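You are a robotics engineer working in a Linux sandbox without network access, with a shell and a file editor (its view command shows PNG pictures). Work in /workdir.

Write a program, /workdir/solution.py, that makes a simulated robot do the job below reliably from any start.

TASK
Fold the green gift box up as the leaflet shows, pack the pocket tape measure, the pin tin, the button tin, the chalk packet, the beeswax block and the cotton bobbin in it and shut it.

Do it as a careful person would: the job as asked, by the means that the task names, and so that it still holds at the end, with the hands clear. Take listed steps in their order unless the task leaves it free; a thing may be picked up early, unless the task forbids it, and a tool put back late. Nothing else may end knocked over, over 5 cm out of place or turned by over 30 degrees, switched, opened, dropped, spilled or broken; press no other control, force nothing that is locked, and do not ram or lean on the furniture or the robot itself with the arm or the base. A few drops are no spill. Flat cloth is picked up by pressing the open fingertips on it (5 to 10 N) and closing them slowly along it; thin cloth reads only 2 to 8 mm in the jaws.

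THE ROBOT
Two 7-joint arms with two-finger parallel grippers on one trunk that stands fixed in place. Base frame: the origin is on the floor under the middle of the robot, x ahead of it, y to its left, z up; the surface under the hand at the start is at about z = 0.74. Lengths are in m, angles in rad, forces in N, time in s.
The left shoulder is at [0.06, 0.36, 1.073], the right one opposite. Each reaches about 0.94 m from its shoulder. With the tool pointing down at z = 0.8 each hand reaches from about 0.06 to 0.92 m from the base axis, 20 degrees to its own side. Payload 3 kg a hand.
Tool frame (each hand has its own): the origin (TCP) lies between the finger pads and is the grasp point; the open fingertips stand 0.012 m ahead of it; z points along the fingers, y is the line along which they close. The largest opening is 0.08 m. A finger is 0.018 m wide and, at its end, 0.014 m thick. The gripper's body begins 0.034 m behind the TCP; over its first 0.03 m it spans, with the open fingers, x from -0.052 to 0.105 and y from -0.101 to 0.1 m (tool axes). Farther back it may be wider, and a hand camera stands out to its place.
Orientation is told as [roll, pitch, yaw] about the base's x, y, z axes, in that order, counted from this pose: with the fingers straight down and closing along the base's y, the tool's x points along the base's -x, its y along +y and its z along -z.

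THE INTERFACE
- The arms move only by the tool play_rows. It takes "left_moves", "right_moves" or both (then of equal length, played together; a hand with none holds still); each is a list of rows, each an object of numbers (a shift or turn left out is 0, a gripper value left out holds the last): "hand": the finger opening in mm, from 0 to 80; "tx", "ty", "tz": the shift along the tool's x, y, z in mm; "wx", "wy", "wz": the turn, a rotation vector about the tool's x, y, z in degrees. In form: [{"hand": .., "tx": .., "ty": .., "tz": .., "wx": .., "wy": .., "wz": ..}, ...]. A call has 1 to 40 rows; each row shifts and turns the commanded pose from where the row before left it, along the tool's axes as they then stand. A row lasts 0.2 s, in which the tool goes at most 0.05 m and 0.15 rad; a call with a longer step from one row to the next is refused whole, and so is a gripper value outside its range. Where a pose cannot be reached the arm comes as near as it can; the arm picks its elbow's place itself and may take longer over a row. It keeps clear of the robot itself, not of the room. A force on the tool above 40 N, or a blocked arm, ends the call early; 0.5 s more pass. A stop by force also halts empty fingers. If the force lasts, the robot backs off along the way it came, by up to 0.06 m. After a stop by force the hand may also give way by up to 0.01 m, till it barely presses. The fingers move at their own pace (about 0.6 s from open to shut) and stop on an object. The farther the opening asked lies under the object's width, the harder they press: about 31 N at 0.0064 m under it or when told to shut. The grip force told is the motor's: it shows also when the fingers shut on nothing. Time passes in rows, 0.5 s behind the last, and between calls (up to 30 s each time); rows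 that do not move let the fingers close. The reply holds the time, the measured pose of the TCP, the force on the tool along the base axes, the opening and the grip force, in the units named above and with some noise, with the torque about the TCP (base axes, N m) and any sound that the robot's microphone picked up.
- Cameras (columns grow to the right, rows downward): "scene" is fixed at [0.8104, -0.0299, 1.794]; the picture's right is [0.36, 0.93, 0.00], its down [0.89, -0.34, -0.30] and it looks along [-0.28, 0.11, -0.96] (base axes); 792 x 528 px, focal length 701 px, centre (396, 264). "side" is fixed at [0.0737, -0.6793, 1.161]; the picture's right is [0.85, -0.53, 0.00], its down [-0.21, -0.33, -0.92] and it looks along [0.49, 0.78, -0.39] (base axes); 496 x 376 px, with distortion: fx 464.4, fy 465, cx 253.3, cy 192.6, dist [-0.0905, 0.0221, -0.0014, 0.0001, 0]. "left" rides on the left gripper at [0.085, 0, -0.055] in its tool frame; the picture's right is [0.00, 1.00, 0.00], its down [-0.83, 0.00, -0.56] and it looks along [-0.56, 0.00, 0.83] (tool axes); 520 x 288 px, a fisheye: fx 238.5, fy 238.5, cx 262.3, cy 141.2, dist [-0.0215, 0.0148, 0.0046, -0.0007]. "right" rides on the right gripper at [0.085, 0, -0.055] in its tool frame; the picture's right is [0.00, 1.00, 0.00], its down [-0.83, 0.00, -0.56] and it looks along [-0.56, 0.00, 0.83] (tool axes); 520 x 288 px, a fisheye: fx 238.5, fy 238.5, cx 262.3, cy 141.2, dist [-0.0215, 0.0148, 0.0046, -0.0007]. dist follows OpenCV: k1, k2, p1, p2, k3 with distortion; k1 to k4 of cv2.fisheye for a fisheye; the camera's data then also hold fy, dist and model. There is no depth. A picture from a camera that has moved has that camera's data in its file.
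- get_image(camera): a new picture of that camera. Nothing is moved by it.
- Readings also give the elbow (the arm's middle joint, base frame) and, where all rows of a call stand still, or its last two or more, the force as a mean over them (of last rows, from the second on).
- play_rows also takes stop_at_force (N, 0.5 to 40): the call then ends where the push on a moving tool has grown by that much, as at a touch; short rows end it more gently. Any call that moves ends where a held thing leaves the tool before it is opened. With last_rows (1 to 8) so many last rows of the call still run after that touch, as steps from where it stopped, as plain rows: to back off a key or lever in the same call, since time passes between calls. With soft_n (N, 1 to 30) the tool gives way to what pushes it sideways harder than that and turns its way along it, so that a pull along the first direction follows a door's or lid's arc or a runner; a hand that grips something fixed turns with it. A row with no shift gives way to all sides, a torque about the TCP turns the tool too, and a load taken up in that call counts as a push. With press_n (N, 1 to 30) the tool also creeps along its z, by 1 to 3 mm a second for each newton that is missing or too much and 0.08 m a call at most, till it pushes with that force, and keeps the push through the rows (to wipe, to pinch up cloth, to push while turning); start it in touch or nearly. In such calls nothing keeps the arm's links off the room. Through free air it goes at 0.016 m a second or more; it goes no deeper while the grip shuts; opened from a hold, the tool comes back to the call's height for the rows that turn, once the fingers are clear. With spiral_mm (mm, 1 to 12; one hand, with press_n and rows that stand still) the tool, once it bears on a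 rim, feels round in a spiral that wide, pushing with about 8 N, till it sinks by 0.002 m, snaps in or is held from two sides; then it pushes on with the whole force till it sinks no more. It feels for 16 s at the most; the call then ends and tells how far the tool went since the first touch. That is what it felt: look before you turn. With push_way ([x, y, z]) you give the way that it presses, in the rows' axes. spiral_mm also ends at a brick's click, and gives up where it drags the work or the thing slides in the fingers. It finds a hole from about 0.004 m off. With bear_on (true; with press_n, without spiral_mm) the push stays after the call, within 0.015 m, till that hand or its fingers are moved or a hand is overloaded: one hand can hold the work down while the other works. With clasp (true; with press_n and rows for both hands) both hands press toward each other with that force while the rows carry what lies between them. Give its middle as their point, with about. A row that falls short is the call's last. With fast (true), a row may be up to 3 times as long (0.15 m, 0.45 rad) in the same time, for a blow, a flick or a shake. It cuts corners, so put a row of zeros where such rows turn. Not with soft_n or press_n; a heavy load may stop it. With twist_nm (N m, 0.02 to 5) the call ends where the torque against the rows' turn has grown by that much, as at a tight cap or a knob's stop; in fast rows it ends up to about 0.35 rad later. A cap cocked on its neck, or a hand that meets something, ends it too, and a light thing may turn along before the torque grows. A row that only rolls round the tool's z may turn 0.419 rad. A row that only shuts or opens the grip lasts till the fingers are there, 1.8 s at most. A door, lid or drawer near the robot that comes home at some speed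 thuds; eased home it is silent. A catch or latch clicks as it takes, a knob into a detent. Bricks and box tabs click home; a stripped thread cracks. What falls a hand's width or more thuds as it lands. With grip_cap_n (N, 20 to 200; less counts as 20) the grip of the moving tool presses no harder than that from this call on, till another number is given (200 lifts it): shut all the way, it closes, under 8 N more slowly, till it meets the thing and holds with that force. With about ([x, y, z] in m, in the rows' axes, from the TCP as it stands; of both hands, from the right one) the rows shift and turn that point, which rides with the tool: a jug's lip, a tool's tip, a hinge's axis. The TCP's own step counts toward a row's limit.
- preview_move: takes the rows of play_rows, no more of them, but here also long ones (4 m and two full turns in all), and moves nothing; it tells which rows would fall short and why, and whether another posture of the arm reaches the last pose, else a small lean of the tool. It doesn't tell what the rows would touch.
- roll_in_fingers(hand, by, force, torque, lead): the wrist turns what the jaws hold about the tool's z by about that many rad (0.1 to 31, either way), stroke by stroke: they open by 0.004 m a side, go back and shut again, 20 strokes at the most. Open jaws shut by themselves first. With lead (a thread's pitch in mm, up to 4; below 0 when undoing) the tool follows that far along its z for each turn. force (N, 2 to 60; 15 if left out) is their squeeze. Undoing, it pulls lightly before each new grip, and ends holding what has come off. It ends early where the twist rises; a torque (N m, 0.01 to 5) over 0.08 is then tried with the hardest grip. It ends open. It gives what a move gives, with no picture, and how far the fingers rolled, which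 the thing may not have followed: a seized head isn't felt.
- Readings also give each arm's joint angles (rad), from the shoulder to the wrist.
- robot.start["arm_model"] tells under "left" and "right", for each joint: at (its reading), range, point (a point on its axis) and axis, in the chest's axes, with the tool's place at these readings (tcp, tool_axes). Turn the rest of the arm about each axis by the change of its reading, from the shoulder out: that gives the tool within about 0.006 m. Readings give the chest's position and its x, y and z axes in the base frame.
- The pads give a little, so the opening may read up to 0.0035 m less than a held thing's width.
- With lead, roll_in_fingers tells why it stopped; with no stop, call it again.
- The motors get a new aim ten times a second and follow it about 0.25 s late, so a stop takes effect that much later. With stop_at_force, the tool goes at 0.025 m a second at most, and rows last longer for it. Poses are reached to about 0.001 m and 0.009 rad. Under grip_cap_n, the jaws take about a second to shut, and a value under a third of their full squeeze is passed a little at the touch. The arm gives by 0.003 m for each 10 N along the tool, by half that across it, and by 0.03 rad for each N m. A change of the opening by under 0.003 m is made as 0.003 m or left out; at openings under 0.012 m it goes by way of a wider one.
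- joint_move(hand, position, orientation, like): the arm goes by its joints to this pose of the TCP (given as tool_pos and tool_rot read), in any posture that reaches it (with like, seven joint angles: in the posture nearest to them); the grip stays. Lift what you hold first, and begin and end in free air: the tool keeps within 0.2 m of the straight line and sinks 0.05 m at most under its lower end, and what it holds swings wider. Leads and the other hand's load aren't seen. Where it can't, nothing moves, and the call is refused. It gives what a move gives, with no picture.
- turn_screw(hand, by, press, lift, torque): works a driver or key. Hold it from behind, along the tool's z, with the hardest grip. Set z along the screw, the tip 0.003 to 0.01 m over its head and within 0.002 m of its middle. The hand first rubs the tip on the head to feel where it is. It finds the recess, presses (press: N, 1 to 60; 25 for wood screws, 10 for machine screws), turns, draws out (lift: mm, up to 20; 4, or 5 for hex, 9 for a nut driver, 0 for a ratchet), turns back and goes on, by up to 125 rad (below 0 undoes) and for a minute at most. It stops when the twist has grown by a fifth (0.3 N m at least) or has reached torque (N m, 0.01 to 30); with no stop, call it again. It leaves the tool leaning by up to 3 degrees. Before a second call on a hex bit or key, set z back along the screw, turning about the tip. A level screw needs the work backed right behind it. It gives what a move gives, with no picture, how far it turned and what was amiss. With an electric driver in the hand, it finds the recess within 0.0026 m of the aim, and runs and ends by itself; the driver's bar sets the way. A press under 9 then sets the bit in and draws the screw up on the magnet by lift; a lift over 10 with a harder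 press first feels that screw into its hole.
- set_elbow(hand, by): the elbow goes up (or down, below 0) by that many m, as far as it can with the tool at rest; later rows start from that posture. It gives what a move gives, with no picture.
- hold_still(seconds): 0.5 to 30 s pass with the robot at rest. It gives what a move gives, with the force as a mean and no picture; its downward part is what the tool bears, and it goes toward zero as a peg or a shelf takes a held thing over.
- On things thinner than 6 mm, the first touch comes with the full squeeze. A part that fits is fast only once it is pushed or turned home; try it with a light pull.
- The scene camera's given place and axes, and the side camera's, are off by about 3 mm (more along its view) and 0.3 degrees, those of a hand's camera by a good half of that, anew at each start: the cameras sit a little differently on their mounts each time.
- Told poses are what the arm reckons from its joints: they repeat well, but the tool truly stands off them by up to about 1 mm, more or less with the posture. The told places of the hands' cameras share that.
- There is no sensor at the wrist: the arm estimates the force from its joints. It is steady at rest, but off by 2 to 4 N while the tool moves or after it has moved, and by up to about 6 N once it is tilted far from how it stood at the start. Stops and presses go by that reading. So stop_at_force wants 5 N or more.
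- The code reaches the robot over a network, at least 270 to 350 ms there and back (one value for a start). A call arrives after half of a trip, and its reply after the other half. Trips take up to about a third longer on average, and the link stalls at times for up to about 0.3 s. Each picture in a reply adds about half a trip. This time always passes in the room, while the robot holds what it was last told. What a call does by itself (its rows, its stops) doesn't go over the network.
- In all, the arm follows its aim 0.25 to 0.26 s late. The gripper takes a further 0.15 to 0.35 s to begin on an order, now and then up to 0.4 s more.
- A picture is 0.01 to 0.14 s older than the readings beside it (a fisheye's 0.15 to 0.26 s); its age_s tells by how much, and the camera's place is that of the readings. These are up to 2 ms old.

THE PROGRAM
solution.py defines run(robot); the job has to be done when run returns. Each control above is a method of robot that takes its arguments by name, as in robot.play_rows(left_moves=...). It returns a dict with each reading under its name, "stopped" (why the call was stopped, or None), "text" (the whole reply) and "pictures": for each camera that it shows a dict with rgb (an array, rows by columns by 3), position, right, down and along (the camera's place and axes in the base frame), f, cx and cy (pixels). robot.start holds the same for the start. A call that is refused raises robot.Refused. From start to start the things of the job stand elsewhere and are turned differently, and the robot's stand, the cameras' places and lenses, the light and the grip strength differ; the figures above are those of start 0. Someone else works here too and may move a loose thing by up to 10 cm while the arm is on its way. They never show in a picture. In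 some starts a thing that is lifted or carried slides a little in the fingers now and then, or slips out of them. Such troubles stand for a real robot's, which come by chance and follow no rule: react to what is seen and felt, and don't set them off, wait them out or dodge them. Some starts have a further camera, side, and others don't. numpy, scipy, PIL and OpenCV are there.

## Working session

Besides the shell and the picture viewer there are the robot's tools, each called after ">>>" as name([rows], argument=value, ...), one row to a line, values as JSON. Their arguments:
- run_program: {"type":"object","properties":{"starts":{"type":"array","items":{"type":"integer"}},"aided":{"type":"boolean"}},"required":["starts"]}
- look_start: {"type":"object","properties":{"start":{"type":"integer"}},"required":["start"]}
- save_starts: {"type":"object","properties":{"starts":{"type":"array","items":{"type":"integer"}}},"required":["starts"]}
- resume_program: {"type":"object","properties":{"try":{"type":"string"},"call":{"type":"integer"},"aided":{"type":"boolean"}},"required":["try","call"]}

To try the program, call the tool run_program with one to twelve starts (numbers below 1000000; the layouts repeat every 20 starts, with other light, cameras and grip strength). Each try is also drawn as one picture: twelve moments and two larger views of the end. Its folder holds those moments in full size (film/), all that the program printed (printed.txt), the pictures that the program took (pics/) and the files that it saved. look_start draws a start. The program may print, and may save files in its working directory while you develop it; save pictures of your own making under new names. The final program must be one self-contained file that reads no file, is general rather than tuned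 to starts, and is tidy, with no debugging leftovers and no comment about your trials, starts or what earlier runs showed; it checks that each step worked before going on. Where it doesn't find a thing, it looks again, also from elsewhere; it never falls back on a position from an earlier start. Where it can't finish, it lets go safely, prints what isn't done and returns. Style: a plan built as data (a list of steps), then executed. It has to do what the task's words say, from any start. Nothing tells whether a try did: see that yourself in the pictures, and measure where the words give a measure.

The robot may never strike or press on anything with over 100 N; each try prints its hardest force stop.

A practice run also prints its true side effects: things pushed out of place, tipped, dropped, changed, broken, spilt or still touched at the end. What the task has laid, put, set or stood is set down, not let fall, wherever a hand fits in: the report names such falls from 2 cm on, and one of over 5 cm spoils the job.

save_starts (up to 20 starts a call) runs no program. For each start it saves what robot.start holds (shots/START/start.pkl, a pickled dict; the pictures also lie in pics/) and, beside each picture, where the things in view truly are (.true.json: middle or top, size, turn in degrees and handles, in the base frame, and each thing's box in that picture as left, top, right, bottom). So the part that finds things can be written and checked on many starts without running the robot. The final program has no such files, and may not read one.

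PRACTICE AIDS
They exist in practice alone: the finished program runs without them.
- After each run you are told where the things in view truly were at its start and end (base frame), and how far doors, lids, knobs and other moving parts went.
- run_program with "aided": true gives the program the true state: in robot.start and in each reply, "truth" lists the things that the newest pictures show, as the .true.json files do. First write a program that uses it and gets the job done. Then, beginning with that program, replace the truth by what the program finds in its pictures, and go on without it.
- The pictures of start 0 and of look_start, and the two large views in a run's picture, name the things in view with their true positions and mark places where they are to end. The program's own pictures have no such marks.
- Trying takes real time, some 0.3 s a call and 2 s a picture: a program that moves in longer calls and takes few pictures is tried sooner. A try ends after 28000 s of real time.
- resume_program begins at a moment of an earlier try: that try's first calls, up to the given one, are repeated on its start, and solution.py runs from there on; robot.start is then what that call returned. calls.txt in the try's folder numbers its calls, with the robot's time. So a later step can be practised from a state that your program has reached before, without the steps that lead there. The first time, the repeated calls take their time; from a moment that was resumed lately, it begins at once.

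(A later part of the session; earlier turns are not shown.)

```bash
cd /workdir && cat src/p8_plan.py && cat src/p5_arms.py
```

```text
# ---------------------------------------------------------------- the plan

ON_FLOOR = Hold('left', (0, 58, 0), 28, 22)
ON_LID = Hold('left', (0, 152, 0), 26, 18)
ON_LID_END = Hold('left', (14, 278, 0), 28, 22, low_elbow=True)
ON_LID_ROOT = Hold('right', (0, 152, 0), 27, 18)
ON_FRONT_WALL = Hold('right', (0, -78.5, 50), 17, 30)
ON_FRONT_RIM = Hold('right', (0, -79.2, 50), 18, 30)        # farther out: the box creeps on under the fingers as it is pushed

FRONT_VIEW, TRAY_VIEW, BACK_VIEW, LID_VIEW = (0, -90, 190), (0, 90, 190), (0, 170, 190), (0, 330, 190)

ROOM_FOR_TRAY = Room([(162, -55), (0, -210)], (30, 130), [(238, -65), (238, 0)], [(x, y) for x in (-10, 10) for y in (-205, -222)])
ROOM_FOR_LID = Room([(-56, 205), (0, 93)], (14, 278), [(226, 255), (200, 130)], [(x, -100) for x in range(-100, 101, 50)])


@dataclass
class Step:
    what: str
    hold: Hold
    action: callable
    arguments: tuple = ()
    options: dict = field(default_factory=dict)


def folding(what, hold, station, name, push, top, least, **how):
    return Step(what, hold, fold, (OTHER[hold.hand], station, name, push, top, least), how)


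PLAN = [
    Step('find the blank and the things', None, survey),
    Step('slide the blank within reach', None, make_room, (ROOM_FOR_TRAY, ROOM_FOR_LID)),
    *[folding(f'start the {side} side', ON_FLOOR, (0, -170, 180), f'{side} side', push_panel, 62, 14, length=WALL, along=-55)
      for side in ('far', 'near')],
    *[folding(f'stand the {side} side up', ON_LID, FRONT_VIEW, f'{side} side', push_panel, 147, 78, length=WALL, along=0)
      for side in ('near', 'far')],
    *[folding(f'turn the {side} front ear in', ON_LID, FRONT_VIEW, f'{side} front ear', push_ear, 140, 72)
      for side in ('far', 'near')],
    Step('fold the front wall over the ears', ON_LID, fold_front, (FRONT_VIEW,)),
    Step('slide the lid within reach', None, make_room, (ROOM_FOR_LID, ROOM_FOR_LID)),
    folding('turn the far back ear in', ON_FRONT_WALL, BACK_VIEW, 'far back ear', push_ear, 140, 72),
    folding('turn the near back ear in', ON_LID_END, TRAY_VIEW, 'near back ear', push_ear, 140, 72),
    folding('crease the near wing', ON_LID_END, TRAY_VIEW, 'near wing', push_panel, 161, 88, length=WING, along=202, lean=0),
    folding('crease the far wing', ON_LID_ROOT, LID_VIEW, 'far wing', push_panel, 161, 88, length=WING, along=250),
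    folding('start the flap', ON_LID_ROOT, LID_VIEW, 'flap', push_panel, 55, 14, length=FLAP, along=0),
    Step('raise the back wall', ON_FRONT_RIM, raise_back, ((0, 330, 260),)),
    *[Step(f'pack the {thing.name}', None, pack, (thing,)) for thing in THINGS],
    Step('shut the lid', ON_FRONT_WALL, shut),
]


def carry_out(job, step, tries=5):
    for attempt in range(1, tries + 1):
        try:
            elbow_out = job.arms.left_elbow_out()
            if job.box and (elbow_out < 110 or elbow_out > 290 and step.hold != job.holding):
                job.take_hold(None)
                job.arms.rest('left')
            job.take_hold(step.hold)
            return step.action(job, *step.arguments, **step.options)
        except (Trouble, job.robot.Refused) as trouble:
            print(f'{step.what}: {trouble}')
            job.clear()
            if attempt == tries:
                raise


def run(robot):
    job = Job(robot)
    for number, step in enumerate(PLAN):
        try:
            carry_out(job, step)
        except (Trouble, robot.Refused):
            print('Not done:', '; '.join(left.what for left in PLAN[number:]))
            return
    print('The box is folded, packed and shut.')


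# ---------------------------------------------------------------- the arms

OTHER = {'left': 'right', 'right': 'left'}
SHOULDER = {'left': np.array([60.0, 360.0]), 'right': np.array([60.0, -360.0])}
DOWN = np.diag([-1.0, 1.0, -1.0])
TIP, FINGER = 12.0, 14.0        # how far the fingertips stand ahead of the TCP, and their thickness
REST = {'left': ((450, 520, 1020), -90, (0.89, -0.87, -1.17, 2.49, -0.84, 1.24, -1.31)),      # place, heading and
        'right': ((450, -250, 1020), 90, (1.01, -0.48, -0.72, 2.59, -0.38, 0.97, -1.0))}      # joint angles, elbow out
GIVE = 0.33, 0.55               # mm by which an arm yields to each newton, at the least and at the most


def heading(yaw, about_x=0, about_y=0):
    """The tool's axes: fingers down, turned by yaw, then leant about the x and y axes."""
    return turn(EX, about_x) @ turn(EY, about_y) @ turn(EZ, yaw) @ DOWN


def block(xs, ys, zs):
    return np.array([(x, y, z) for x in xs for y in ys for z in zs], float)


@dataclass
class Pose:
    pos: np.ndarray
    rot: np.ndarray
    opening: float = None       # None leaves the jaws as they are

    def shifted(self, by):
        return Pose(self.pos + by, self.rot)

    def at_height(self, height):
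        return self.shifted((TABLE + height - self.pos[2]) * EZ)

    def line_to(self, end, step, count=None):
        """The poses of the rows that lead to end; the jaws get their order in the first."""
        shift, spin = end.pos - self.pos, Rotation.from_matrix(self.rot.T @ end.rot).as_rotvec(degrees=True)
        count = count or int(np.ceil(max(np.linalg.norm(shift) / step, np.linalg.norm(spin) / min(7.5, 3 * step), 0.5)))
        return [Pose(self.pos + shift * k / count, self.rot @ turn(spin, k / count), end.opening if k == 1 else None)
                for k in range(1, count + 1)]


class Arms:
    def __init__(self, robot):
        self.robot, self.reading = robot, robot.start
        self.aim = {hand: self.pose(hand) for hand in OTHER}
        self.ordered = {}           # the opening that each gripper was last told
        self.clicks = 0

    def pose(self, hand):
        rot = Rotation.from_euler('xyz', self.reading[f'{hand}_tool_rot']).as_matrix() @ DOWN
        return Pose(1000 * np.array(self.reading[f'{hand}_tool_pos']), rot)

    def opening(self, hand):
        return 1000 * self.reading[f'{hand}_grip_width']

    def force(self, hand):
        return np.array(self.reading[f'{hand}_force'])

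    def left_elbow_out(self):
        """How far the left elbow stands out to the left of the line from its shoulder to its hand."""
        ahead, elbow = self.pose('left').pos[:2] - SHOULDER['left'], 1000 * np.array(self.reading['left_elbow'][:2])
        return np.linalg.det([ahead, elbow - SHOULDER['left']]) / np.linalg.norm(ahead)

    def settle(self, *hands):
        """Takes the hands' measured poses as those from which the next rows start."""
        for hand in hands:
            self.aim[hand] = self.pose(hand)

    def note(self, reading):
        self.reading = reading
        self.clicks += sum(line.count('click') for line in reading['text'].split('\n') if 'heard' in line)

    def play(self, paths, **options):
        """Plays one pose a row for each hand. Returns whether a touch that was asked for ended it."""
        for first in range(0, max(map(len, paths.values())), 40):
            moves = {f'{hand}_moves': [self.row(hand, pose) for pose in poses[first:first + 40]]
                     for hand, poses in paths.items()}
            self.note(self.robot.play_rows(**moves, **options))
            if self.reading['stopped']:
                self.settle(*OTHER)
                self.ordered.clear()
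                if 'left the tool' in self.reading['stopped']:
                    raise Slipped(self.reading['stopped'])
                if 'stop_at_force' in options:
                    return True
                raise Trouble(self.reading['stopped'])
            for hand in paths:
                pose, aim, load = self.pose(hand), self.aim[hand], np.linalg.norm(self.force(hand))
                missed = np.linalg.norm(pose.pos - aim.pos) - GIVE[1] * load
                if missed > 5 or np.degrees(Rotation.from_matrix(aim.rot.T @ pose.rot).magnitude()) > 1.5 + 0.2 * load:
                    self.settle(hand)
                if missed > 12:
                    raise FellShort(f'the {hand} hand falls short of its pose')
        return False

    def row(self, hand, pose):
        last, self.aim[hand] = self.aim[hand], pose
        spin = Rotation.from_matrix(last.rot.T @ pose.rot).as_rotvec(degrees=True)
        row = dict(zip(('tx', 'ty', 'tz', 'wx', 'wy', 'wz'), map(float, (*(pose.pos - last.pos) @ last.rot, *spin))))
        if pose.opening not in (None, self.ordered.get(hand)):
            row['hand'] = self.ordered[hand] = float(pose.opening)
        return row

    def move(self, hand, poses, step=40, **options):
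        """Goes through the poses in straight lines, at most step mm a row."""
        rows = []
        for start, end in zip([self.aim[hand], *poses], poses):
            rows += start.line_to(end, step)
        return self.play({hand: rows}, **options)

    def travel(self, hand, pose, height=150):
        """Goes up, across at that height over the table or higher, and down to the pose."""
        start = self.aim[hand]
        way = [end.at_height(max(height, end.pos[2] - TABLE)) for end in (start, pose)]
        self.move(hand, [way[0], replace(way[1], opening=pose.opening), pose, pose])
        self.aim[hand] = Pose(self.pose(hand).pos, self.aim[hand].rot)

    def rest(self, hand):
        """Draws the arm back, and swings its elbow out so that the forearm keeps off the other arm."""
        place, yaw, joints = REST[hand]
        with suppress(FellShort):
            self.travel(hand, Pose(np.array(place), heading(yaw)), 250)
        if abs(np.subtract(self.reading[f'{hand}_joint angles'], joints)).max() > 0.25:
            with suppress(self.robot.Refused):
                self.note(self.robot.joint_move(hand=hand, position=[length / 1000 for length in place],
                                                orientation=[0, 0, float(np.radians(yaw))], like=list(joints)))
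                self.settle(hand)

    def lower_elbow(self, hand):
        """With the elbow low the wrist stays bent, and its links point away from the other arm."""
        with suppress(self.robot.Refused):
            self.note(self.robot.set_elbow(hand=hand, by=1.15 - self.reading[f'{hand}_elbow'][2]))
        self.settle(hand)

    def rise(self, hand, by, step=40):
        self.move(hand, [self.aim[hand].shifted(by * EZ)], step)

    def jaws(self, hand, opening, rows=2, **options):
        self.play({hand: [replace(self.aim[hand], opening=opening)] * rows}, **options)

    def wait(self, seconds):
        self.note(self.robot.hold_still(seconds=seconds))

    def bear(self, hand, force):
        """Lowers or lifts the hand's aim till the fingers bear on what is under them with that force."""
        for _ in range(6):
            missing = force - self.force(hand)[2]
            if abs(missing) < 2:
                break
            self.rise(hand, -missing * GIVE[0], 3)

    def let_up(self, hand):
        """Eases off what the hand bears on. A stop on the way has taken the push off, too."""
        clear = self.pose(hand).pos[2] + 12
        for _ in range(3):
            with suppress(Trouble):
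                return self.rise(hand, clear - self.aim[hand].pos[2], 5)

    def parts(self, hand):
        """The corners of convex bodies that cover the hand and its forearm."""
        pose, half = self.pose(hand), self.opening(hand) / 2
        bodies = [block((-25, 25), (y, y + 26), (-32, -100)) for y in range(-104, 104, 26)]
        for s in (1, -1):
            bodies.append(np.vstack([block((-10, 10), (s * (half - 2), s * (half + 16)), (13, -10)),
                                     block((-13, 13), (s * (half - 2), s * (half + 32)), (-34,))]))
        rear = [block((-55, 108), (-25, 25), (-42, -100)), block((-60, 60), (-60, 60), (-100, -330))]
        bodies, rear = ([part @ pose.rot.T + pose.pos for part in parts] for parts in (bodies, rear))
        cube = block(*[(-70, 70)] * 3)
        forearm = np.vstack([cube + pose.pos - 260 * pose.rot[:, 2], cube + 1000 * np.array(self.reading[f'{hand}_elbow'])])
        return bodies, rear + [forearm]
```

```bash
cd /workdir && cat src/p7_steps.py | sed -n 1,300p
```

```text
# ---------------------------------------------------------------- making room

SLIDE_VIEW = (0, 130, 220)


@dataclass
class Room:
    """What some steps ask of the box's place, as points of the box frame."""
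    right: list         # over which the right wrist has to reach
    left: tuple         # which has to be well away from the left shoulder, close to which that arm can't fold up
    hands: list         # to which the hands' bodies stand out toward the leaflet
    fingers: list       # where the fingers need room on the table


def best_place(job, room, later):
    """Where on the table the box gives that room, and if it can the later room too; None if it stands well enough."""
    box = job.box
    names, points, _ = box.rim(box.to_base((0, 0, 1000)), step=20)
    outline = box.to_box(box.place(names, points))[:, :2]
    about = [(*job.places[thing.name].middle, thing.radius) for thing in THINGS if thing.name in job.places]
    about = np.array(about + [(*point, 6) for point in job.leaflet[::2]])

    def on_table(place, spots):
        return np.reshape(spots, (-1, 2)) @ place.axes[:2, :2].T + (place.x, place.y)

    def overlap(place, gap, more=()):
        return max(0, gap - (cdist(on_table(place, [*outline, *more]), about[:, :2]) - about[:, 2]).min())

    def lack(place, room, spare=0):
        rim = job.edge[abs(job.edge[:, 1] - place.y) < 200, 0]
        edge = np.median(rim) if len(rim) > 10 else box.x - 100
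        right = np.linalg.norm(on_table(place, room.right) - SHOULDER['right'], axis=1).max()
        left = np.linalg.norm(on_table(place, room.left) - SHOULDER['left'])
        hands = on_table(place, room.hands)
        leaflet = (hands[:, :1] - job.leaflet[:, 0])[abs(hands[:, 1:] - job.leaflet[:, 1]) < 90].max(initial=-100)
        excess = [right - 788, 0.5 * (365 - left), 0.5 * (405 - place.x), edge + 92 - place.x, leaflet + 10,
                  3 * (abs(place.yaw) - 14)]
        return np.maximum(np.add(excess, spare), 0).sum() + overlap(place, 8 + spare, room.fingers)

    def cost(place):
        return (8 * lack(place, room) + lack(place, room, 15) + 0.4 * min(lack(place, later, 15), 40)
                + 0.3 * abs(place.yaw) + 0.02 * np.hypot(place.x - box.x, place.y - box.y))

    def passable(place):
        return all(overlap(box.toward(place, share), 4) <= overlap(box, 4) for share in np.linspace(0, 1, 9))

    if lack(box, room) < 2:
        return None
    places = [replace(box, x=x, y=y, yaw=yaw)
              for x in range(390, 591, 10) for y in range(45, 301, 15) for yaw in range(-12, 13, 4)]
    best = next(filter(passable, sorted(places, key=cost)), box)
    return best if lack(best, room) + 4 < lack(box, room) else None


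def make_room(job, room, later):
    """Slides the box to where the next steps can be done, with two fingertips of the left hand on the far wing."""
    arms = job.arms
    for _ in range(8):
        goal = best_place(job, room, later)
        if not goal:
            return
        job.take_hold(None)
        job.station('right', PARKED['right'])
        job.station('left', SLIDE_VIEW)
        job.look('left')
        arms.lower_elbow('left')
        box = job.box
        start = job.pose((103, 214, CARD + 2), heading(0), opening=76)
        arms.travel('left', start)
        arms.bear('left', 14)
        spot = box.to_box(arms.aim['left'].pos)
        rows = max(np.linalg.norm(goal.to_base(spot) - box.to_base(spot)) / 6, abs(goal.yaw - box.yaw) / 1.5, 4)
        way = [box.toward(goal, share) for share in sweep(0, 1.04, 1 / rows)]
        with suppress(Trouble):
            arms.play({'left': [Pose(place.to_base(spot), place.axes @ heading(0)) for place in way]})
        job.box = min(way, key=lambda place: np.linalg.norm(place.to_base(spot) - arms.pose('left').pos))
        arms.let_up('left')
        job.station('left', SLIDE_VIEW)
        job.look('left')


# ---------------------------------------------------------------- folding

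def free_edge(angle, length):
    """How far out from its crease, and how high, the lower edge of a panel is when it is folded that far."""
    return length * cos(angle) + CARD / 2 * sin(angle), CARD / 2 + length * sin(angle) - CARD / 2 * cos(angle)


def arc(start, end):
    """Fold angles from start to end, closer together where the panel is still low."""
    knots, counts = (0, 16, 62, 180), (0, 11, 26, 46)
    return np.interp(sweep(np.interp(start, knots, counts), np.interp(end, knots, counts), 1), counts, knots)


def feel_table(job, hand, pose):
    """How far above this pose the fingertip meets the table. It must only skim the top as it pushes, or it would jam."""
    job.arms.move(hand, [pose.shifted(5 * EZ)])
    job.arms.move(hand, [pose.shifted(-3.5 * EZ)] * 2, 2)
    height = job.arms.pose(hand).pos[2] - pose.pos[2]
    return height if height > -1.4 else 0.4


def push_panel(job, hand, name, top, bite, length, along, lean=18):
    """Folds a panel that lies or leans outward up to the angle top with the back of one finger, and lets it spring back.

    A flat panel is got off the table by friction: the fingertip pushes against its cut edge as it rises.
    """
    panel, arms, start = PANELS[name], job.arms, job.angle(name)
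    out = np.array([*panel.out, 0])
    hinge = np.array([*panel.hinge, 0]) + along * abs(np.cross(EZ, out))
    yaw = 0 if out[1] else FACING[hand]
    axis = EY if out[1] else np.sign(yaw) * EX
    spot = (0, -FINGER * np.sign(heading(yaw)[:, 1] @ out), TIP)
    flat = start < 12

    def tip(x, z, tilt=lean):
        return job.pose(hinge + x * out + z * EZ, turn(axis, tilt) @ heading(yaw), spot, 0)

    def at(angle, away=0):
        if angle > 90:
            x, z = free_edge(angle, length - 8)
            return tip(x, z + 9 * sin(lean))
        x, z = free_edge(angle, length)
        if not flat:
            return tip(x + away, z - 7)
        return tip(x + away - np.interp(angle, (0, 12, 35, 60), (bite, bite + 1.5, bite + 1.5, 2)),
                   z + np.interp(angle, (40, 80), (0.7, -6)), np.interp(angle, (1, 9), (0, lean)))

    arms.travel(hand, tip(length + 8, 75), 90)
    if flat:
        hinge = hinge + feel_table(job, hand, tip(length + 6, 0, 0)) * EZ
        arms.move(hand, [tip(length + 6, 0.4, 0), tip(length - bite, 0.4, 0)], 1.5)
    else:
        arms.move(hand, [tip(length + 6, 8), at(start, 8)], 20)
    arms.move(hand, [at(angle) for angle in arc(0 if flat else start, top)])
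    arms.wait(5 if top > 90 else 2)
    rest = 0.6 * top - 20
    back = [at(angle, flat * 9 * (top - angle) / (top - rest)) for angle in sweep(top, rest, 12)]
    arms.move(hand, back + [at(rest, 14), at(rest, 14).shifted(60 * EZ)])


def push_ear(job, hand, name, top, bite):
    """Swings an ear of an upright side inward to the angle top, and lets it spring back."""
    side = job.angle(PANELS[name].parent)
    sx, sy = PANELS[PANELS[name].parent].out[0], PANELS[name].out[1]
    up, inward, onward = np.array([sx * cos(side), 0, sin(side)]), np.array([-sx * sin(side), 0, cos(side)]), sy * EY
    start = job.angle(name)

    def at(angle, away=0):
        behind = onward * sin(angle) - inward * cos(angle)
        point = ((sx * FLOOR_X, sy * EAR_Y, CARD / 2) + up * np.interp(angle, (30, 90), (22, 14)) + behind * (CARD / 2 + away)
                 + (onward * cos(angle) + inward * sin(angle)) * np.interp(angle, (50, 110), (50, 42)))
        rot = heading(0, 0, sx * np.interp(angle, (40, 130), (max(100 - side, 10), -4)))
        touching = np.tanh(-4 * behind @ rot)
        return job.pose(point, rot, (9 * touching[0], FINGER * touching[1], TIP), 0)

    job.arms.travel(hand, at(max(start - 10, 0), 20), 100)
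    job.arms.move(hand, [at(angle) for angle in sweep(max(start - 10, 0), top, 8)])
    job.arms.wait(4)
    job.arms.move(hand, [at(angle) for angle in sweep(top, 85, 15)] + [at(70, 14), at(70, 14).shifted(60 * EZ)])


def fold(job, hand, station, name, push, top, least, **how):
    """Pushes a panel over to top, and further if need be, till it stays at the angle least or more."""
    limit, bite, angle = top + 12, 6.5, 0
    for attempt in range(5):
        if attempt or job.looked != (hand, station):
            job.station(hand, station)
            job.look(hand, name, most=0.6 * top + 10)
            job.looked = hand, station
        before, angle = angle, job.angle(name)
        if angle >= least:
            return
        if attempt and angle < min(60, before + 6):
            angle = 0
            job.expect({name: angle})
        if attempt and angle < 12:
            bite += 1.5
        elif attempt:
            top = min(limit, top + (least + 3 - angle) / 0.6)
        if attempt < 4:
            job.looked = None
            push(job, hand, name, top, bite, **how)
    raise Trouble(f'the {name} does not stay folded')


def at_front(job, y, z, opening=0, lean=0):
    """The pose that brings the outer edge of the fingertip nearer to the lid to this place."""
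    return job.pose((0, y, z), heading(0, 0, lean), (0, FINGER + opening / 2, TIP), opening)


def raise_front(job, bite):
    """Lifts the front wall, with its inner half still straight, till it is nearly upright. Returns whether it came."""
    arms, edge, start, level = job.arms, -FLOOR_Y - FRONT, job.angle('front wall'), 0

    def at(angle):
        x, z = free_edge(angle, FRONT)
        return at_front(job, np.interp(angle, (0, 10, 40, 60), (bite, bite + 2, bite + 2, 2)) - FLOOR_Y - x,
                        z + np.interp(angle, (35, 80), (level + 0.7, -9)), lean=np.interp(angle, (0.5, 4.5, 55, 80), (0, 18, 18, 0)))

    arms.travel('right', at_front(job, edge - 9, 60), 130)
    if start < 15:
        start, level = 0, feel_table(job, 'right', at_front(job, edge - 6, 0))
        arms.move('right', [at_front(job, edge + y, level + 0.4) for y in (-6, bite)], 1.5)
    else:
        arms.move('right', [at_front(job, edge - 6, 5)])
    arms.move('right', [at(angle) for angle in (*sweep(0, 6, 0.7), *sweep(8, 80, 2.5)) if angle >= start - 5])
    arms.wait(0.5)
    view = job.view('right')
    return view.marks(view.is_card, job.box.to_base(level_grid(-70, 0, -175, -145, CARD, 5))).mean() < 0.3


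def roll_front(job):
    """Rolls the inner wall over the ears and squeezes it against the front wall. Returns whether the jaws felt it.

    The finger closes in on the wall's top as it goes round, which keeps the wall from leaning in. Near level it eases
    off a few times, so that the ears, which the inner wall drags inward, spring back against the front wall.
    A wall that has been rolled before and has sprung back stands curled, and is met lower down.
    The box is left free to follow the jaws, which rock as they squeeze so that the tabs ride over the floor.
    """
    arms, curled = job.arms, job.angle('wall top') > 15

    def through(opening, step, *places):
        with suppress(Slipped):
            arms.move('right', [at_front(job, y, z, opening) for y, z in places], step)

    job.expect({'front wall': 51, 'wall top': 50, 'inner wall': 25})
    if curled:
        arms.travel('right', at_front(job, -135, 72, 56), 130)
        through(56, 6, (-85, 72), (-72, 62))
        for y, down, up in ((-64, 52, 58), (-60, 47, 54)):
            through(56, 4, (y, down), (y, down), (y, up))
        through(56, 3, (-54, 42))
    else:
        through(56, 6, (-98, 99), (-72, 100), (-56, 93), (-45.5, 80), (-44.5, 70))
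        for down, up in ((57, 65), (52, 61), (47, 57)):
            through(42, 4, (-43, down), (-43, down), (-44.5, up))
    through(42, 3, *[(-42, 45), (-44, 37)] * (not curled), (-48, 30), (-47, 22), (-44, 12), (-42, 6))
    arms.move('left', [arms.pose('left').shifted(2.5 * EZ)], 4)
    with suppress(Trouble):
        through(28, 2, (-43, 6))
    for start in (-72, -78, -79):
        rocking = zip(np.linspace(start, -80, 6), (-6, 6, -6, 6, -4, 0))
        with suppress(Trouble):
            arms.move('right', [job.pose((0, y, 6), heading(0, roll), opening=0) for y, roll in rocking], 1)
        arms.wait(1)
        if arms.opening('right') < 12:
            break
    squeezed = 4 < arms.opening('right') < 12
    arms.jaws('right', 40)
    arms.rise('right', 70, 20)
    return squeezed


def fold_front(job, station):
    """Folds the front wall over the ears and presses its two tabs into the floor's slots."""
    arms = job.arms
    for bite in (4.5, 6, 7.5, 7.5):
        if arms.clicks >= 2:
            break
        arms.bear('left', job.holding.force)
        job.station('right', station)
        if job.angle('wall top') > 15:
            job.look('right')
        else:
            job.look('right', 'front wall', most=56)
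            if not raise_front(job, bite):
                continue
        if not roll_front(job):
            continue
        for x in (0, 50, -50):
            if arms.clicks < 2:
                arms.travel('right', job.pose((x, -77, 60), heading(0), opening=0), 80)
                arms.move('right', [job.pose((x, -77, 46), heading(0))], 2)
                arms.rise('right', 30)
    if arms.clicks < 2:
        raise Trouble('the tabs do not click into the floor')
    job.expect({name: 90 for name in ('far side', 'near side', 'far front ear', 'near front ear', 'front wall')})
    job.expect({'wall top': 82, 'inner wall': 98})
    job.looked = None


def lid_point(wall, lid, along, outside=CARD / 2):
    """Y and Z of the point that far along the lid from its crease, and that far outside of its middle plane."""
    return np.array([FLOOR_Y + WALL * cos(wall) + along * cos(wall + lid) + outside * sin(wall + lid),
                     CARD / 2 + WALL * sin(wall) + along * sin(wall + lid) - outside * cos(wall + lid)])


def raise_back(job, station):
    """Bends the flap up, then lifts the lid by the flap's crease and pushes the back wall upright.

    A lid that already stands off the table is taken up from where it stands.
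    """
    arms, hand = job.arms, 'left'

    def tip(y, z, lean=0, up_finger=0):
        return job.pose((0, y, z), heading(-90, -lean), (-9, 0, TIP - up_finger), 0)
```

```bash
cd /workdir && cat src/p7_steps.py | sed -n 300,600p
```

```text
    def at(angle, up_finger=1.5):
        radius = np.interp(angle, (0, 6, 32), (200.8, 199.5, 199)) - bite
        return tip(FLOOR_Y + radius * cos(angle), 2 + radius * sin(angle), np.interp(angle, (2, 15, 32), (0, 28, 55)), up_finger)

    def on_lid(*states):
        return [tip(*lid_point(wall, lid, along), lean) for wall, lid, along, lean in states]

    job.station(hand, station)
    job.look(hand, 'back wall', 'flap')
    for bite in (0, 1.5, 3):
        y, z = lid_point(job.angle('back wall'), job.angle('lid'), FLAP_Y - LID_Y, 0)
        start = min(np.degrees(np.arctan2(z, y - FLOOR_Y)) - 6, 26)
        arms.travel(hand, tip(340, 90))
        if start > 3:
            arms.move(hand, [at(start).shifted(job.box.axes @ (40 * EY))])
            arms.move(hand, [at(start)], 8)
        else:
            arms.move(hand, [tip(335, 8)])
            arms.move(hand, [tip(*(FLAP_Y, 0) + np.array(free_edge(angle, FLAP)), 11, np.interp(angle, (25, 60), (12, 6)))
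                             for angle in sweep(25, 92, 5)], 10)
            arms.move(hand, [tip(286, 30, 11), tip(286, 14, 11), tip(287, 5, 11), tip(287, 0.8)], 3)
            arms.move(hand, [tip(283 - bite, 0.8)], 1)
            arms.wait(3)
        arms.move(hand, [at(angle) for angle in (*sweep(0.7, 5, 0.7), *sweep(6, 32, 2)) if start <= 3 or angle > start])
        arms.move(hand, [at(32, 28)], 4)
        arms.move(hand, on_lid((45, 13, 126, 50), (61, 12, 127, 40), (78, 12, 128, 30), (91, 16, 130, 25)), 8)
        arms.wait(5)
        arms.move(hand, on_lid((75, 12, 132, 30), (60, 10, 134, 40), (40, 5, 135, 50)), 12)
        arms.move(hand, [tip(280, 100, 50), tip(350, 200, 20)])
        job.expect({'lid': 5, 'flap': 52})
        job.station(hand, station)
        job.look(hand, 'back wall', 'flap')
        if job.angle('back wall') > 34:
            return
    raise Trouble('the back wall does not rise')


# ---------------------------------------------------------------- packing

TOP_VIEW = (0, -20, 170)
REACH = 790         # of the right wrist from its shoulder, seen from above


@dataclass
class Grip:
    yaw: float
    lean: float         # of the wrist toward the camera's side, which adds reach
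    width: float        # of the thing between the fingers
    spare: float        # of the opening over that width

    def pose(self, middle, height):
        return Pose(np.array([*middle, TABLE + height]), heading(self.yaw) @ turn(EY, -self.lean), self.width + self.spare)


def room_at(job, points, without):
    """How far each point is from the box, the leaflet and the things on the table other than one."""
    heights, local = points[:, 2] - TABLE, job.box.to_box(points)
    gaps = [np.max([abs(local[:, 0]) - FLOOR_X - 2, abs(local[:, 1] - 110) - 194, heights - WALL - 2], 0)]
    if len(job.leaflet):
        gaps.append(cdist(points[:, :2], job.leaflet).min(1) + 0.5 * heights)
    for other in THINGS:
        if other is not without and other.name in job.places:
            gaps.append(np.maximum(cdist(points[:, :2], [job.places[other.name].middle])[:, 0] - other.radius, heights - other.size[2]))
    return np.min(gaps, 0)


def choose_grip(job, thing, place):
    """The grip that is within reach and keeps best clear; if it can be, an upright one across the thing's width."""
    x, y = place.middle - SHOULDER['right']
    usual = np.degrees(np.arctan2(y, x)) + 10
    if thing.round:
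        ways = [(usual + turned, thing.size[1]) for turned in range(-90, 91, 15)]
    else:
        ways = [(usual + wrap(place.yaw + turned - usual, 180), width) for turned, width in ((0, thing.size[1]), (90, thing.size[0]))]

    def merit(grip):
        pose, sides = grip.pose(place.middle, thing.size[2] + 1), np.array([1, -1])
        fingers = block((-9, 0, 9), np.outer(sides, (pose.opening / 2, pose.opening / 2 + FINGER)).ravel(), (TIP,))
        knuckles = block((-11, 11), sides * (pose.opening / 2 + 26), (-30,))
        body = np.vstack([block((-25, 25), range(-100, 101, 25), (-35,)), block((-52, 75, 105), (-20, 20), (-44,))])
        fingers, body = (room_at(job, part @ pose.rot.T + pose.pos, thing).min() for part in (np.vstack([fingers, knuckles]), body))
        beyond = np.linalg.norm((pose.pos - 219 * pose.rot[:, 2])[:2] - SHOULDER['right']) - REACH
        return (min(fingers, 10) + min(body, 10) + 4 * min(fingers, body, 0) - 3 * max(beyond, 0) + 0.1 * grip.spare
                - 0.1 * grip.lean - 16 * (not packs(grip, thing)) - 0.01 * abs(grip.yaw - job.box.yaw - thing.grip))

    return max((Grip(yaw, lean, width, spare) for yaw, width in ways for lean in (0, 10, 18, 25) for spare in (10, 16, 24)), key=merit)


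def packs(grip, thing):
    return grip.lean == 0 and grip.width == thing.size[1]


def set_down(job, pose, opening):
    """Lowers what the right hand holds to this pose or till it touches, and lets it go."""
    job.arms.move('right', [pose.shifted(24 * EZ)], 20)
    job.arms.move('right', [pose], 5, stop_at_force=8)
    job.arms.jaws('right', opening, 3)


def shift_aside(job, thing, place, grip):
    """Sets the held thing down on a free spot nearby, where a better grip can be had."""
    spots = level_grid(np.median(job.edge[:, 0]) + 70 if len(job.edge) else 500, 720, -380, 100, TABLE, 15).reshape(-1, 3)
    beyond = np.linalg.norm(spots[:, :2] - SHOULDER['right'], axis=1) - REACH + 60
    merits = np.minimum(room_at(job, spots, thing), 75) - np.maximum(beyond, 0) - 0.1 * np.linalg.norm(spots[:, :2] - place.middle, axis=1)
    middle = spots[merits.argmax(), :2]
    down = replace(grip.pose(middle, thing.size[2] + 1), opening=None)
    job.arms.move('right', [job.arms.aim['right'].at_height(60), down.at_height(60)], 20)
    set_down(job, down, grip.width + 16)
    job.arms.rise('right', 80, 20)
    job.places[thing.name] = replace(place, middle=middle)


def pick(job, thing):
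    """Takes the thing off the table with a grip that packs it. Returns the width of the grip."""
    arms, hand = job.arms, 'right'
    for _ in range(7):
        if thing.name not in job.places:
            locate_things(job, [thing])
        place = job.places.pop(thing.name)
        grip = choose_grip(job, thing, place)
        reach = place.middle + 45 * np.array([cos(grip.yaw), sin(grip.yaw)]) - SHOULDER[hand]
        view = look_from(job, hand, *SHOULDER[hand] + reach * min(1, REACH / np.linalg.norm(reach)), 125, grip.yaw)
        seen = find_thing(view, thing, place.middle, 160)
        if not seen:
            continue
        turned = 0 if thing.round else wrap(seen.yaw - place.yaw, 180)
        if np.linalg.norm(seen.middle - place.middle) > 12 or abs(turned) > 12:
            job.places[thing.name] = seen
            continue
        grip.yaw += turned
        grasp = grip.pose(seen.middle, thing.size[2] + 1)
        arms.move(hand, [replace(grasp.at_height(85), opening=grasp.opening), grasp.shifted(42 * EZ), grasp.shifted(40 * EZ)], 25)
        if not arms.move(hand, [grasp], 5, stop_at_force=9):
            arms.jaws(hand, 0, 7, grip_cap_n=20)
            width = arms.opening(hand)
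            if -5 < width - grip.width < 4:
                if packs(grip, thing):
                    return width
                shift_aside(job, thing, seen, grip)
                continue
            arms.jaws(hand, grasp.opening, 3)
        arms.rise(hand, 80, 20)
    raise Trouble(f'the {thing.name} cannot be picked up')


def put(job, thing, width):
    """Carries the held thing into the box, sets it down and pushes it the last stretch."""
    arms, hand = job.arms, 'right'
    rot, (x, y), height = heading(thing.grip), thing.goal, thing.size[2] + 1 + CARD

    def at(x, z, opening=None):
        return job.pose((x, y, z), rot, (0, 0, 0), opening)

    origin, above = arms.aim[hand], at(x - thing.nudge, 84)
    try:
        arms.move(hand, [origin.at_height(84)], 20)
        arms.move(hand, [above, above], 25)
        if arms.opening(hand) < width - 8:
            raise Slipped(f'the {thing.name} slipped out of the fingers')
        set_down(job, at(x - thing.nudge, height), width + 8)
    except Trouble:
        if abs(arms.opening(hand) - width) < 4:
            arms.travel(hand, origin.at_height(84), 84)
            set_down(job, origin, width + 12)
        raise
    on_floor = arms.pose(hand).pos[2] < TABLE + height + 6
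    arms.rise(hand, 20, 10)
    if thing.nudge and on_floor:
        way = np.sign(thing.nudge)
        end = x - way * (thing.size[1] / 2 + FINGER)
        start = end - thing.nudge - 5 * way
        arms.move(hand, [at(start, height + 19, 0)] + [at(start, height + 19)] * 2, 8)
        arms.move(hand, [at(start, 23), at(end, 23), at(end - 4 * way, 23)], 6)
    arms.rise(hand, 90)


def packed(job, thing):
    """Whether the thing shows inside the box."""
    job.station('right', TOP_VIEW)
    view = job.look('right')
    job.looked = 'right', TOP_VIEW
    mask = view.coloured(*thing.colour) if thing.colour else (view.hsv[..., 1] < 0.25) & (view.hsv[..., 2] > 0.45)
    mask = cv2.morphologyEx(np.uint8(mask), cv2.MORPH_OPEN, np.ones((5, 5)))
    inside = job.box.to_base(level_grid(-86, 86, -72, 76, CARD + thing.size[2], 2))
    return 4 * view.marks(mask, inside).sum() > 0.25 * (thing.size[0] - 2 * thing.rim) * (thing.size[1] - 2 * thing.rim)


def pack(job, thing):
    if job.looked == ('right', TOP_VIEW) or not packed(job, thing):
        put(job, thing, pick(job, thing))
        if not packed(job, thing):
            raise Trouble(f'the {thing.name} does not show in the box')


# ---------------------------------------------------------------- shutting

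def measure_slide(job):
    """Finds the box anew while its lid is held half shut. Returns how far it has slid toward its front."""
    view, before = job.view('right'), job.box
    held = before.folded({'back wall': 89, 'lid': 66})
    starts = [replace(held, x=x, y=y) for x, y, _ in held.to_base([(0, -slid, 0) for slid in (0, 9, 18, 27)])]
    box, share = max((fit_box([view], start, ['back wall', 'lid']) for start in starts), key=lambda fit: fit[1])
    if share < 0.4:
        raise Trouble('the box does not look as it should')
    job.box = before.toward(box, 1)
    return box.to_box(before.to_base((0, FLOOR_Y, 0)))[1] - FLOOR_Y


def covered(job):
    """Whether the lid hides what is in the box."""
    job.station('left', PARKED['left'])
    job.station('right', (0, -130, 200))
    view, top = job.view('right'), job.box.to_base(level_grid(-70, 71, -60, 61, WALL + CARD, 5))
    return view.marks(view.is_card, top).sum() > 3 * view.marks(1 - view.is_card, top).sum()


def shut(job):
    """The left hand brings the lid down while the right one tucks the flap in behind the front wall."""
    arms, span = job.arms, 80

    def on_lid(wall, lid, along, lean, opening=0, pad=False):
        return job.pose((0, *lid_point(wall, lid, along)), heading(0, -lean), (0, -opening / 2 - FINGER * (not pad), TIP), opening)

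    def astride(lid):
        """One finger on the lid, the other behind the back wall, which keeps the box from sliding back."""
        slope, drop = 90 - lid, span / 4 - 7
        roll = slope + np.degrees(np.arcsin((CARD / 2 - 2.6 * sin(slope) + drop * cos(slope)) / span))
        return job.pose((0, FLOOR_Y + 2.6, WALL + CARD / 2 - drop), heading(0, -roll), (0, span / 2, TIP), span)

    def on_flap(lid, flap, along, away=0):
        way = 90 + lid + flap
        y, z = (lid_point(90, lid, FLAP_Y - LID_Y, 0) + along * np.array([cos(way), sin(way)])
                + (CARD / 2 + away) * np.array([sin(way), -cos(way)]))
        return from_front(y, z)

    def from_front(y, z):
        return job.pose((0, y, z), heading(90, 35), (-9, 0, TIP), 0)

    arms.travel('left', job.pose((0, 335, 200), heading(0, -20), opening=0), 200)
    arms.move('left', [job.pose((0, 290, 120), heading(0, -45), (0, -FINGER, TIP)), on_lid(30, 6, 128, 52)])
    arms.move('left', [on_lid(50, 8, 128, 50), on_lid(70, 10, 128, 40), on_lid(90, 14, 128, 30), on_lid(91, 25, 128, 30)], 8)
    arms.move('left', [on_lid(91, 25, 128 - 0.525 * opening, 30, opening) for opening in range(0, 81, 4)])
    arms.move('left', [on_lid(91, lid, 86, 30, 80) for lid in (29, 34)], 4)
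    arms.wait(1)
    job.holding = None
    arms.move('right', [arms.pose('right').shifted(job.box.axes @ way) for way in ((0, -3, 8), (0, -150, 20))], 15)
    arms.move('right', [job.pose((0, -190, 150), heading(90), (0, 0, 0), 0)])
    arms.move('left', [on_lid(90, lid, 86, 30, 80) for lid in range(36, 61, 4)] + [astride(69)], 4)
    job.expect({'back wall': 45, 'lid': 38})
    for _ in range(3):
        slid = measure_slide(job)
        if slid < 2:
            break
        span = max(54, span - slid / cos(30))
        arms.move('left', [astride(69)], 2)
    arms.move('right', [from_front(-150, 130), on_flap(69, 52, 32, 13)], 25)
    arms.move('right', [on_flap(69, flap, along) for flap, along in ((52, 32), (65, 31), (80, 29.5), (95, 28), (108, 26))], 3)
    for lid, along in ((72, 25), (75, 22), (78, 18.5)):
        arms.play({'right': arms.aim['right'].line_to(on_flap(lid, 108, along), 0, 5),
                   'left': arms.aim['left'].line_to(astride(lid), 0, 5)})
    arms.move('right', [from_front(-90, 72)], 5)
    arms.move('right', [from_front(-200, 130)])
    arms.move('left', [astride(lid) for lid in (81, 85, 90, 92)], 3, stop_at_force=14 * 80 / span)
    pressing = arms.pose('left')
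    level = (pressing.pos + pressing.rot @ (0, -span / 2, TIP))[2] < TABLE + WALL + CARD + 3
    arms.wait(6 if level else 0.5)
    arms.move('left', [arms.aim['left'].shifted(job.box.axes @ (0, 10, 20))], 5)
    arms.rise('left', 160)
    if not (level and covered(job)):
        raise Trouble('the lid does not stay shut')
```

```bash
cd /workdir && cat src/p1_base.py && grep -n "def search_box" -A32 src/p3_view.py && cat mk.py && cat dev/aid.py
```

```text
"""Folds the green gift box, packs the six sewing things in it and shuts it.

Lengths are in mm and angles in degrees, except where they pass to or from the robot.
The box frame has its origin under the middle of the box's floor, Y toward the lid, X across and Z up.
"""
from contextlib import suppress
from dataclasses import dataclass, field, replace

import cv2
import numpy as np
from scipy.ndimage import map_coordinates
from scipy.spatial.distance import cdist
from scipy.spatial.transform import Rotation

TABLE = 740.0
EX, EY, EZ = np.eye(3)


class Trouble(Exception):
    """A step did not work."""


class Slipped(Trouble):
    """What the jaws held has left them."""


class FellShort(Trouble):
    """An arm did not get to its pose."""


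def turn(axis, degrees):
    return Rotation.from_rotvec(np.radians(degrees) * np.asarray(axis, float)).as_matrix()


def cos(degrees):
    return np.cos(np.radians(degrees))


def sin(degrees):
    return np.sin(np.radians(degrees))


def wrap(degrees, period=360):
    return (degrees + period / 2) % period - period / 2


def sweep(start, end, step):
    """Values from start to end, both included, at most step apart."""
    return np.linspace(start, end, int(np.ceil(abs(end - start) / step)) + 1)


160:def search_box(view, box, span, turn_span):
161-    """The place within span and turn_span of the box at which its shape fits the picture best."""
162-    names, points, ways = box.rim(view.eye, step=14)
163-    inner = box.place(names, points - 7 * ways)
164-    outer = box.place(names, points + 14 * ways)
165-    outer = outer[np.isinf(box.first_hit(view.eye, outer - view.eye))]
166-    evidence = np.where(view.free > 0, view.is_card - 0.5, 0)
167-    local = box.to_box(np.vstack([inner, outer]))
168-    weight = np.r_[np.full(len(inner), 1 / len(inner)), np.full(len(outer), -1 / len(outer))]
169-    for step, turn_step in ((max(span / 10, 4), 4), (3, 1.5)):
170-        shifts = level_grid(-span, span + 1, -span, span + 1, 0, step).reshape(-1, 1, 3)
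171-        found = []
172-        for yaw in box.yaw + sweep(-turn_span, turn_span, turn_step):
173-            pixels = view.project(replace(box, yaw=yaw).to_base(local) + shifts)
174-            scores = view.sample(evidence, pixels) @ weight
175-            found.append((scores.max(), *shifts[scores.argmax(), 0, :2], yaw))
176-        score, dx, dy, yaw = max(found)
177-        box, span, turn_span = replace(box, x=box.x + dx, y=box.y + dy, yaw=yaw), step, turn_step
178-    return box, score
179-
180-
181-def find_blank(view):
182-    """The flat blank, from the largest green patch on the table; None if there is none."""
183-    step = 4
184-    grid = level_grid(150, 1000, -600, 800, TABLE + CARD, step)
185-    green = np.uint8(view.marks(view.is_card, grid))
186-    count, labels, stats, _ = cv2.connectedComponentsWithStats(cv2.morphologyEx(green, cv2.MORPH_OPEN, np.ones((5, 5))))
187-    if count < 2 or stats[1:, cv2.CC_STAT_AREA].max() * step ** 2 < 30000:
188-        return None
189-    points = grid[labels == 1 + stats[1:, cv2.CC_STAT_AREA].argmax()][:, :2]
190-    long_way = np.linalg.eigh(np.cov(points.T))[1][:, 1]
191-    found = []
192-    for way in (long_way, -long_way):
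#!/usr/bin/env python
"""mk.py final | mk.py [T] [stop=N] [RUN STEP]"""
import sys,glob,pickle,base64,py_compile
a=sys.argv[1:]; s=''.join(open(f).read() for f in sorted(glob.glob('/workdir/src/p*.py')))
if a!=['final']:
    stop=next((int(x[5:]) for x in a if x.startswith('stop=')),None); r=[x for x in a if x not in ('T','I') and not x.startswith('stop=')]; res=None
    if r:
        d=sorted(glob.glob(f'/workdir/runs/{r[0]}*'))[-1]; st=pickle.load(open(d+'/states.pkl','rb'))[int(r[1])]; res=base64.b64encode(pickle.dumps((int(r[1]),st))); print(d,'call',st['n'])
    s+=open('/workdir/dev/aid.py').read()+f"INJECT={'I' in a}\nUSE_TRUTH={'T' in a}\nSTOP={stop}\nRESUME={res!r}\n"
open('/workdir/solution.py','w').write(s); py_compile.compile('/workdir/solution.py',doraise=True)


# ---- development only
import pickle, re
SHORT = {'near side': 'left side', 'far side': 'right side', 'near front ear': 'left front ear', 'far front ear': 'right front ear',
         'near back ear': 'left back ear', 'far back ear': 'right back ear', 'front wall': 'front wall', 'wall top': 'wall top',
         'inner wall': 'inner wall', 'back wall': 'back wall', 'lid': 'lid', 'near wing': 'left lid wing', 'far wing': 'right lid wing', 'flap': 'lid flap'}
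AB = {'near side': 'ns', 'far side': 'fs', 'near front ear': 'nfe', 'far front ear': 'ffe', 'near back ear': 'nbe', 'far back ear': 'fbe',
      'front wall': 'F', 'wall top': 'T', 'inner wall': 'I', 'back wall': 'B', 'lid': 'L', 'near wing': 'nw', 'far wing': 'fw', 'flap': 'fl'}
LOG, LINES, TRACE, JOB = [], [], [], []
def say(*a):
    LINES.append(' '.join(map(str, a))); open('log.txt', 'w').write('\n'.join(LINES) + '\n')
def true_box(truth):
    t = {x['name']: x for x in truth or ()}; b = t.get('green gift box')
    if not b: return None
    box = Box(b['centre'][0] * 1000, b['centre'][1] * 1000, b['yaw'], {k: t['green gift box ' + v]['now'] for k, v in SHORT.items() if 'green gift box ' + v in t})
    if 'lid' in box.fold and 'back wall' not in box.fold:
        p = box.to_box(np.array(t['green gift box lid']['pivot']) * 1000); box.fold['back wall'] = float(np.degrees(np.arctan2(p[2] - 1.5, p[1] - 81.7)))
    return box
class Spy:
    def __init__(s, r): s.r = r; s.start = r.start; s.Refused = getattr(r, 'Refused', RuntimeError); s.truth = r.start.get('truth'); s.n = 0
    def __getattr__(s, k):
        def call(**kw):
            s.n += 1; o = getattr(s.r, k)(**kw); s.truth = o.get('truth')
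            m = [l[:200] for l in o['text'].split('\n') if l and not re.match(r'(time|left_|right_|right joints|left joints|chest|stops so far|hardest press|stopped in)', l) and k != 'get_image']
            if o.get('stopped') or m: say('  !', s.n, re.sub(r'\(the readings.*','',(o.get('stopped') or ''))[:150], *m)
            if k != 'get_image':
                t = true_box(s.truth) if s.truth else None
                TRACE.append(f"{s.n} t{o['time']:.0f} " + (f'{t.x:.0f},{t.y:.0f} ' + ' '.join(f'{AB[n]}{a:.0f}' for n, a in t.fold.items() if abs(a) > 3) if t else '') + ' ' + ' '.join(
                    f"{h[0].upper()}[{','.join(f'{v:.0f}' for v in JOB[0].box.to_box(np.array(o[h + '_tool_pos']) * 1000))}]F{','.join(f'{v:.0f}' for v in JOB[0].box.axes.T @ o[h + '_force'])}w{1000 * o[h + '_grip_width']:.0f}e{np.linalg.norm(np.array(o[h + '_tool_pos']) * 1000 - JOB[0].arms.aim[h].pos):.0f}" for h in OTHER if JOB[0].box) + ' J' + '/'.join(','.join(f'{v:.2f}' for v in o[h + '_joint angles']) for h in OTHER))
            return o
        return call
_view, _look = Job.view, Job.look
def view(job, cam):
    v = _view(job, cam)
    LOG.append(dict(n=job.robot.n, cam=cam, picture={**v.picture, 'rgb': cv2.imencode('.png', np.asarray(v.picture['rgb']))[1]}, free=np.packbits(v.free), mount=job.mounts.get(cam),
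                    prior=job.box and (job.box.x, job.box.y, job.box.yaw, dict(job.box.fold)), truth=job.robot.truth, changed=None))
    return v
def diff(box, t):
    d = t.to_box((box.x, box.y, TABLE))
    return f'd{d[0]:.1f},{d[1]:.1f},{box.yaw - t.yaw:.1f} ' + ' '.join(f"{AB[k]}{box.fold.get(k, 0):.0f}/{a:.0f}" for k, a in t.fold.items() if abs(a) > 3 or abs(box.fold.get(k, 0)) > 3)
def look(job, hand, *changed, **kw):
    ok = True
    try: v = _look(job, hand, *changed, **kw)
    except Trouble:
        ok = False; v = None
        if not USE_TRUTH: say('  look', job.robot.n, 'FAILED', changed); LOG[-1]['changed'] = changed; raise
    LOG[-1]['changed'] = changed; t = true_box(job.robot.truth)
    if t:
        say('  look', job.robot.n, hand[0], [AB[c] for c in changed], '' if ok else 'FAILED', diff(job.box, t))
        if USE_TRUTH:
            near = ok and np.hypot(t.x - job.box.x, t.y - job.box.y) < 3
            job.box = (job.box if near else replace(job.box, x=t.x, y=t.y, yaw=t.yaw)).folded({k: a for k, a in t.fold.items() if abs(a) > 3 or k in job.box.fold})
    else: say('  look', job.robot.n, hand[0], f'{job.box.x:.0f},{job.box.y:.0f},{job.box.yaw:.1f}', *[f'{AB[k]}{a:.0f}' for k, a in job.box.fold.items()])
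    return v
Job.view, Job.look = view, look
_ms = measure_slide
def measure_slide(job):
    slid = _ms(job); t = true_box(job.robot.truth)
    say('  slide', job.robot.n, f'{slid:.1f}', diff(job.box, t) if t else ''); return slid
_ft = feel_table
def feel_table(job, hand, pose):
    h = _ft(job, hand, pose); say('  table', job.robot.n, f'{h:.1f} {job.arms.pose(hand).pos[2] - pose.pos[2]:.1f} F{job.arms.force(hand)[2]:.0f}'); return h
def dump(): pickle.dump(LOG, open('views.pkl', 'wb')); open('trace.txt', 'w').write('\n'.join(TRACE) + '\n')
STATES = {}
_carry = carry_out
def plain(job):
    P = lambda p: (p.pos, p.rot)
    return dict(n=job.robot.n, box=job.box and (job.box.x, job.box.y, job.box.yaw, dict(job.box.fold)), mounts=dict(job.mounts), edge=job.edge, leaflet=job.leaflet,
                places={k: (s.middle, s.yaw, s.misfit) for k, s in job.places.items() if s}, aim={h: P(p) for h, p in job.arms.aim.items()},
                holding=job.holding and tuple(job.holding.__dict__.values()))
def carry_out(job, step, tries=5):
    k = PLAN.index(step); STATES[k] = plain(job); pickle.dump(STATES, open('states.pkl', 'wb'))
    say(k, step.what, 'call', job.robot.n, f"t{job.arms.reading['time']:.0f}", job.box and f'{job.box.x:.0f},{job.box.y:.0f},{job.box.yaw:.0f}')
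    return _carry(job, step, tries)
_print = print
def print(*a): say('  PRINT', *a); _print(*[str(x)[:110] for x in a])
_find = find_thing
def find_thing(view, thing, near=(600, -100), span=480, floor=TABLE):
    s = _find(view, thing, near, span, floor)
    if span < 200:
        t = next((x for x in LOG[-1]['truth'] or () if x['name'] == thing.name), None)
        say('  thing', thing.name, 'none' if not s else f"{s.middle.round()} m{s.misfit:.2f}", t and (np.round(np.array(t['centre']) * 1000), t['tilt'], s and round(wrap(s.yaw - t['yaw'], 180))))
    return s
_play = Arms.play
INJ = {}
def play(arms, paths, **o):
    k = max(STATES, default=0)
    if k in INJ and 'left' in paths and JOB[0].holding:
        INJ[k] -= len(paths['left'])
        if INJ[k] < 0:
            n = max(1, len(paths['left']) + INJ.pop(k))
            _play(arms, {h: p[:n] for h, p in paths.items()}, **o)
            _play(arms, {'right': [arms.pose('right').shifted(EZ)]})
            arms.settle('left', 'right'); arms.ordered.clear()
            raise Trouble(f'test exception at call {JOB[0].robot.n} row {n}')
    return _play(arms, paths, **o)
Arms.play = play
def run(robot):
    job = Job(Spy(robot)); first = 0; JOB.append(job)
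    if INJECT:
        rng = np.random.default_rng(int(np.asarray(robot.start['pictures']['scene']['rgb']).sum()))
        if rng.random() < 0.8: INJ[15] = int(rng.integers(55, 122))
        if rng.random() < 0.45: INJ[22] = int(rng.integers(20, 70))
        say('  inject', INJ)
    if RESUME:
        import base64
        first, st = pickle.loads(base64.b64decode(RESUME)); job.robot.n = st['n']; job.box = Box(*st['box']); job.mounts = st['mounts']; job.edge = st['edge']; job.leaflet = st['leaflet']
        job.places = {k: Sighting(*v) for k, v in st['places'].items()}; job.arms.aim = {h: Pose(*p) for h, p in st['aim'].items()}; job.holding = st['holding'] and Hold(*st['holding'])
    try:
        for k, step in list(enumerate(PLAN))[first:STOP]:
            try: carry_out(job, step)
            except (Trouble, job.robot.Refused): print('Not done from', k, step.what); break
        else: print('done')
    finally: dump()
```

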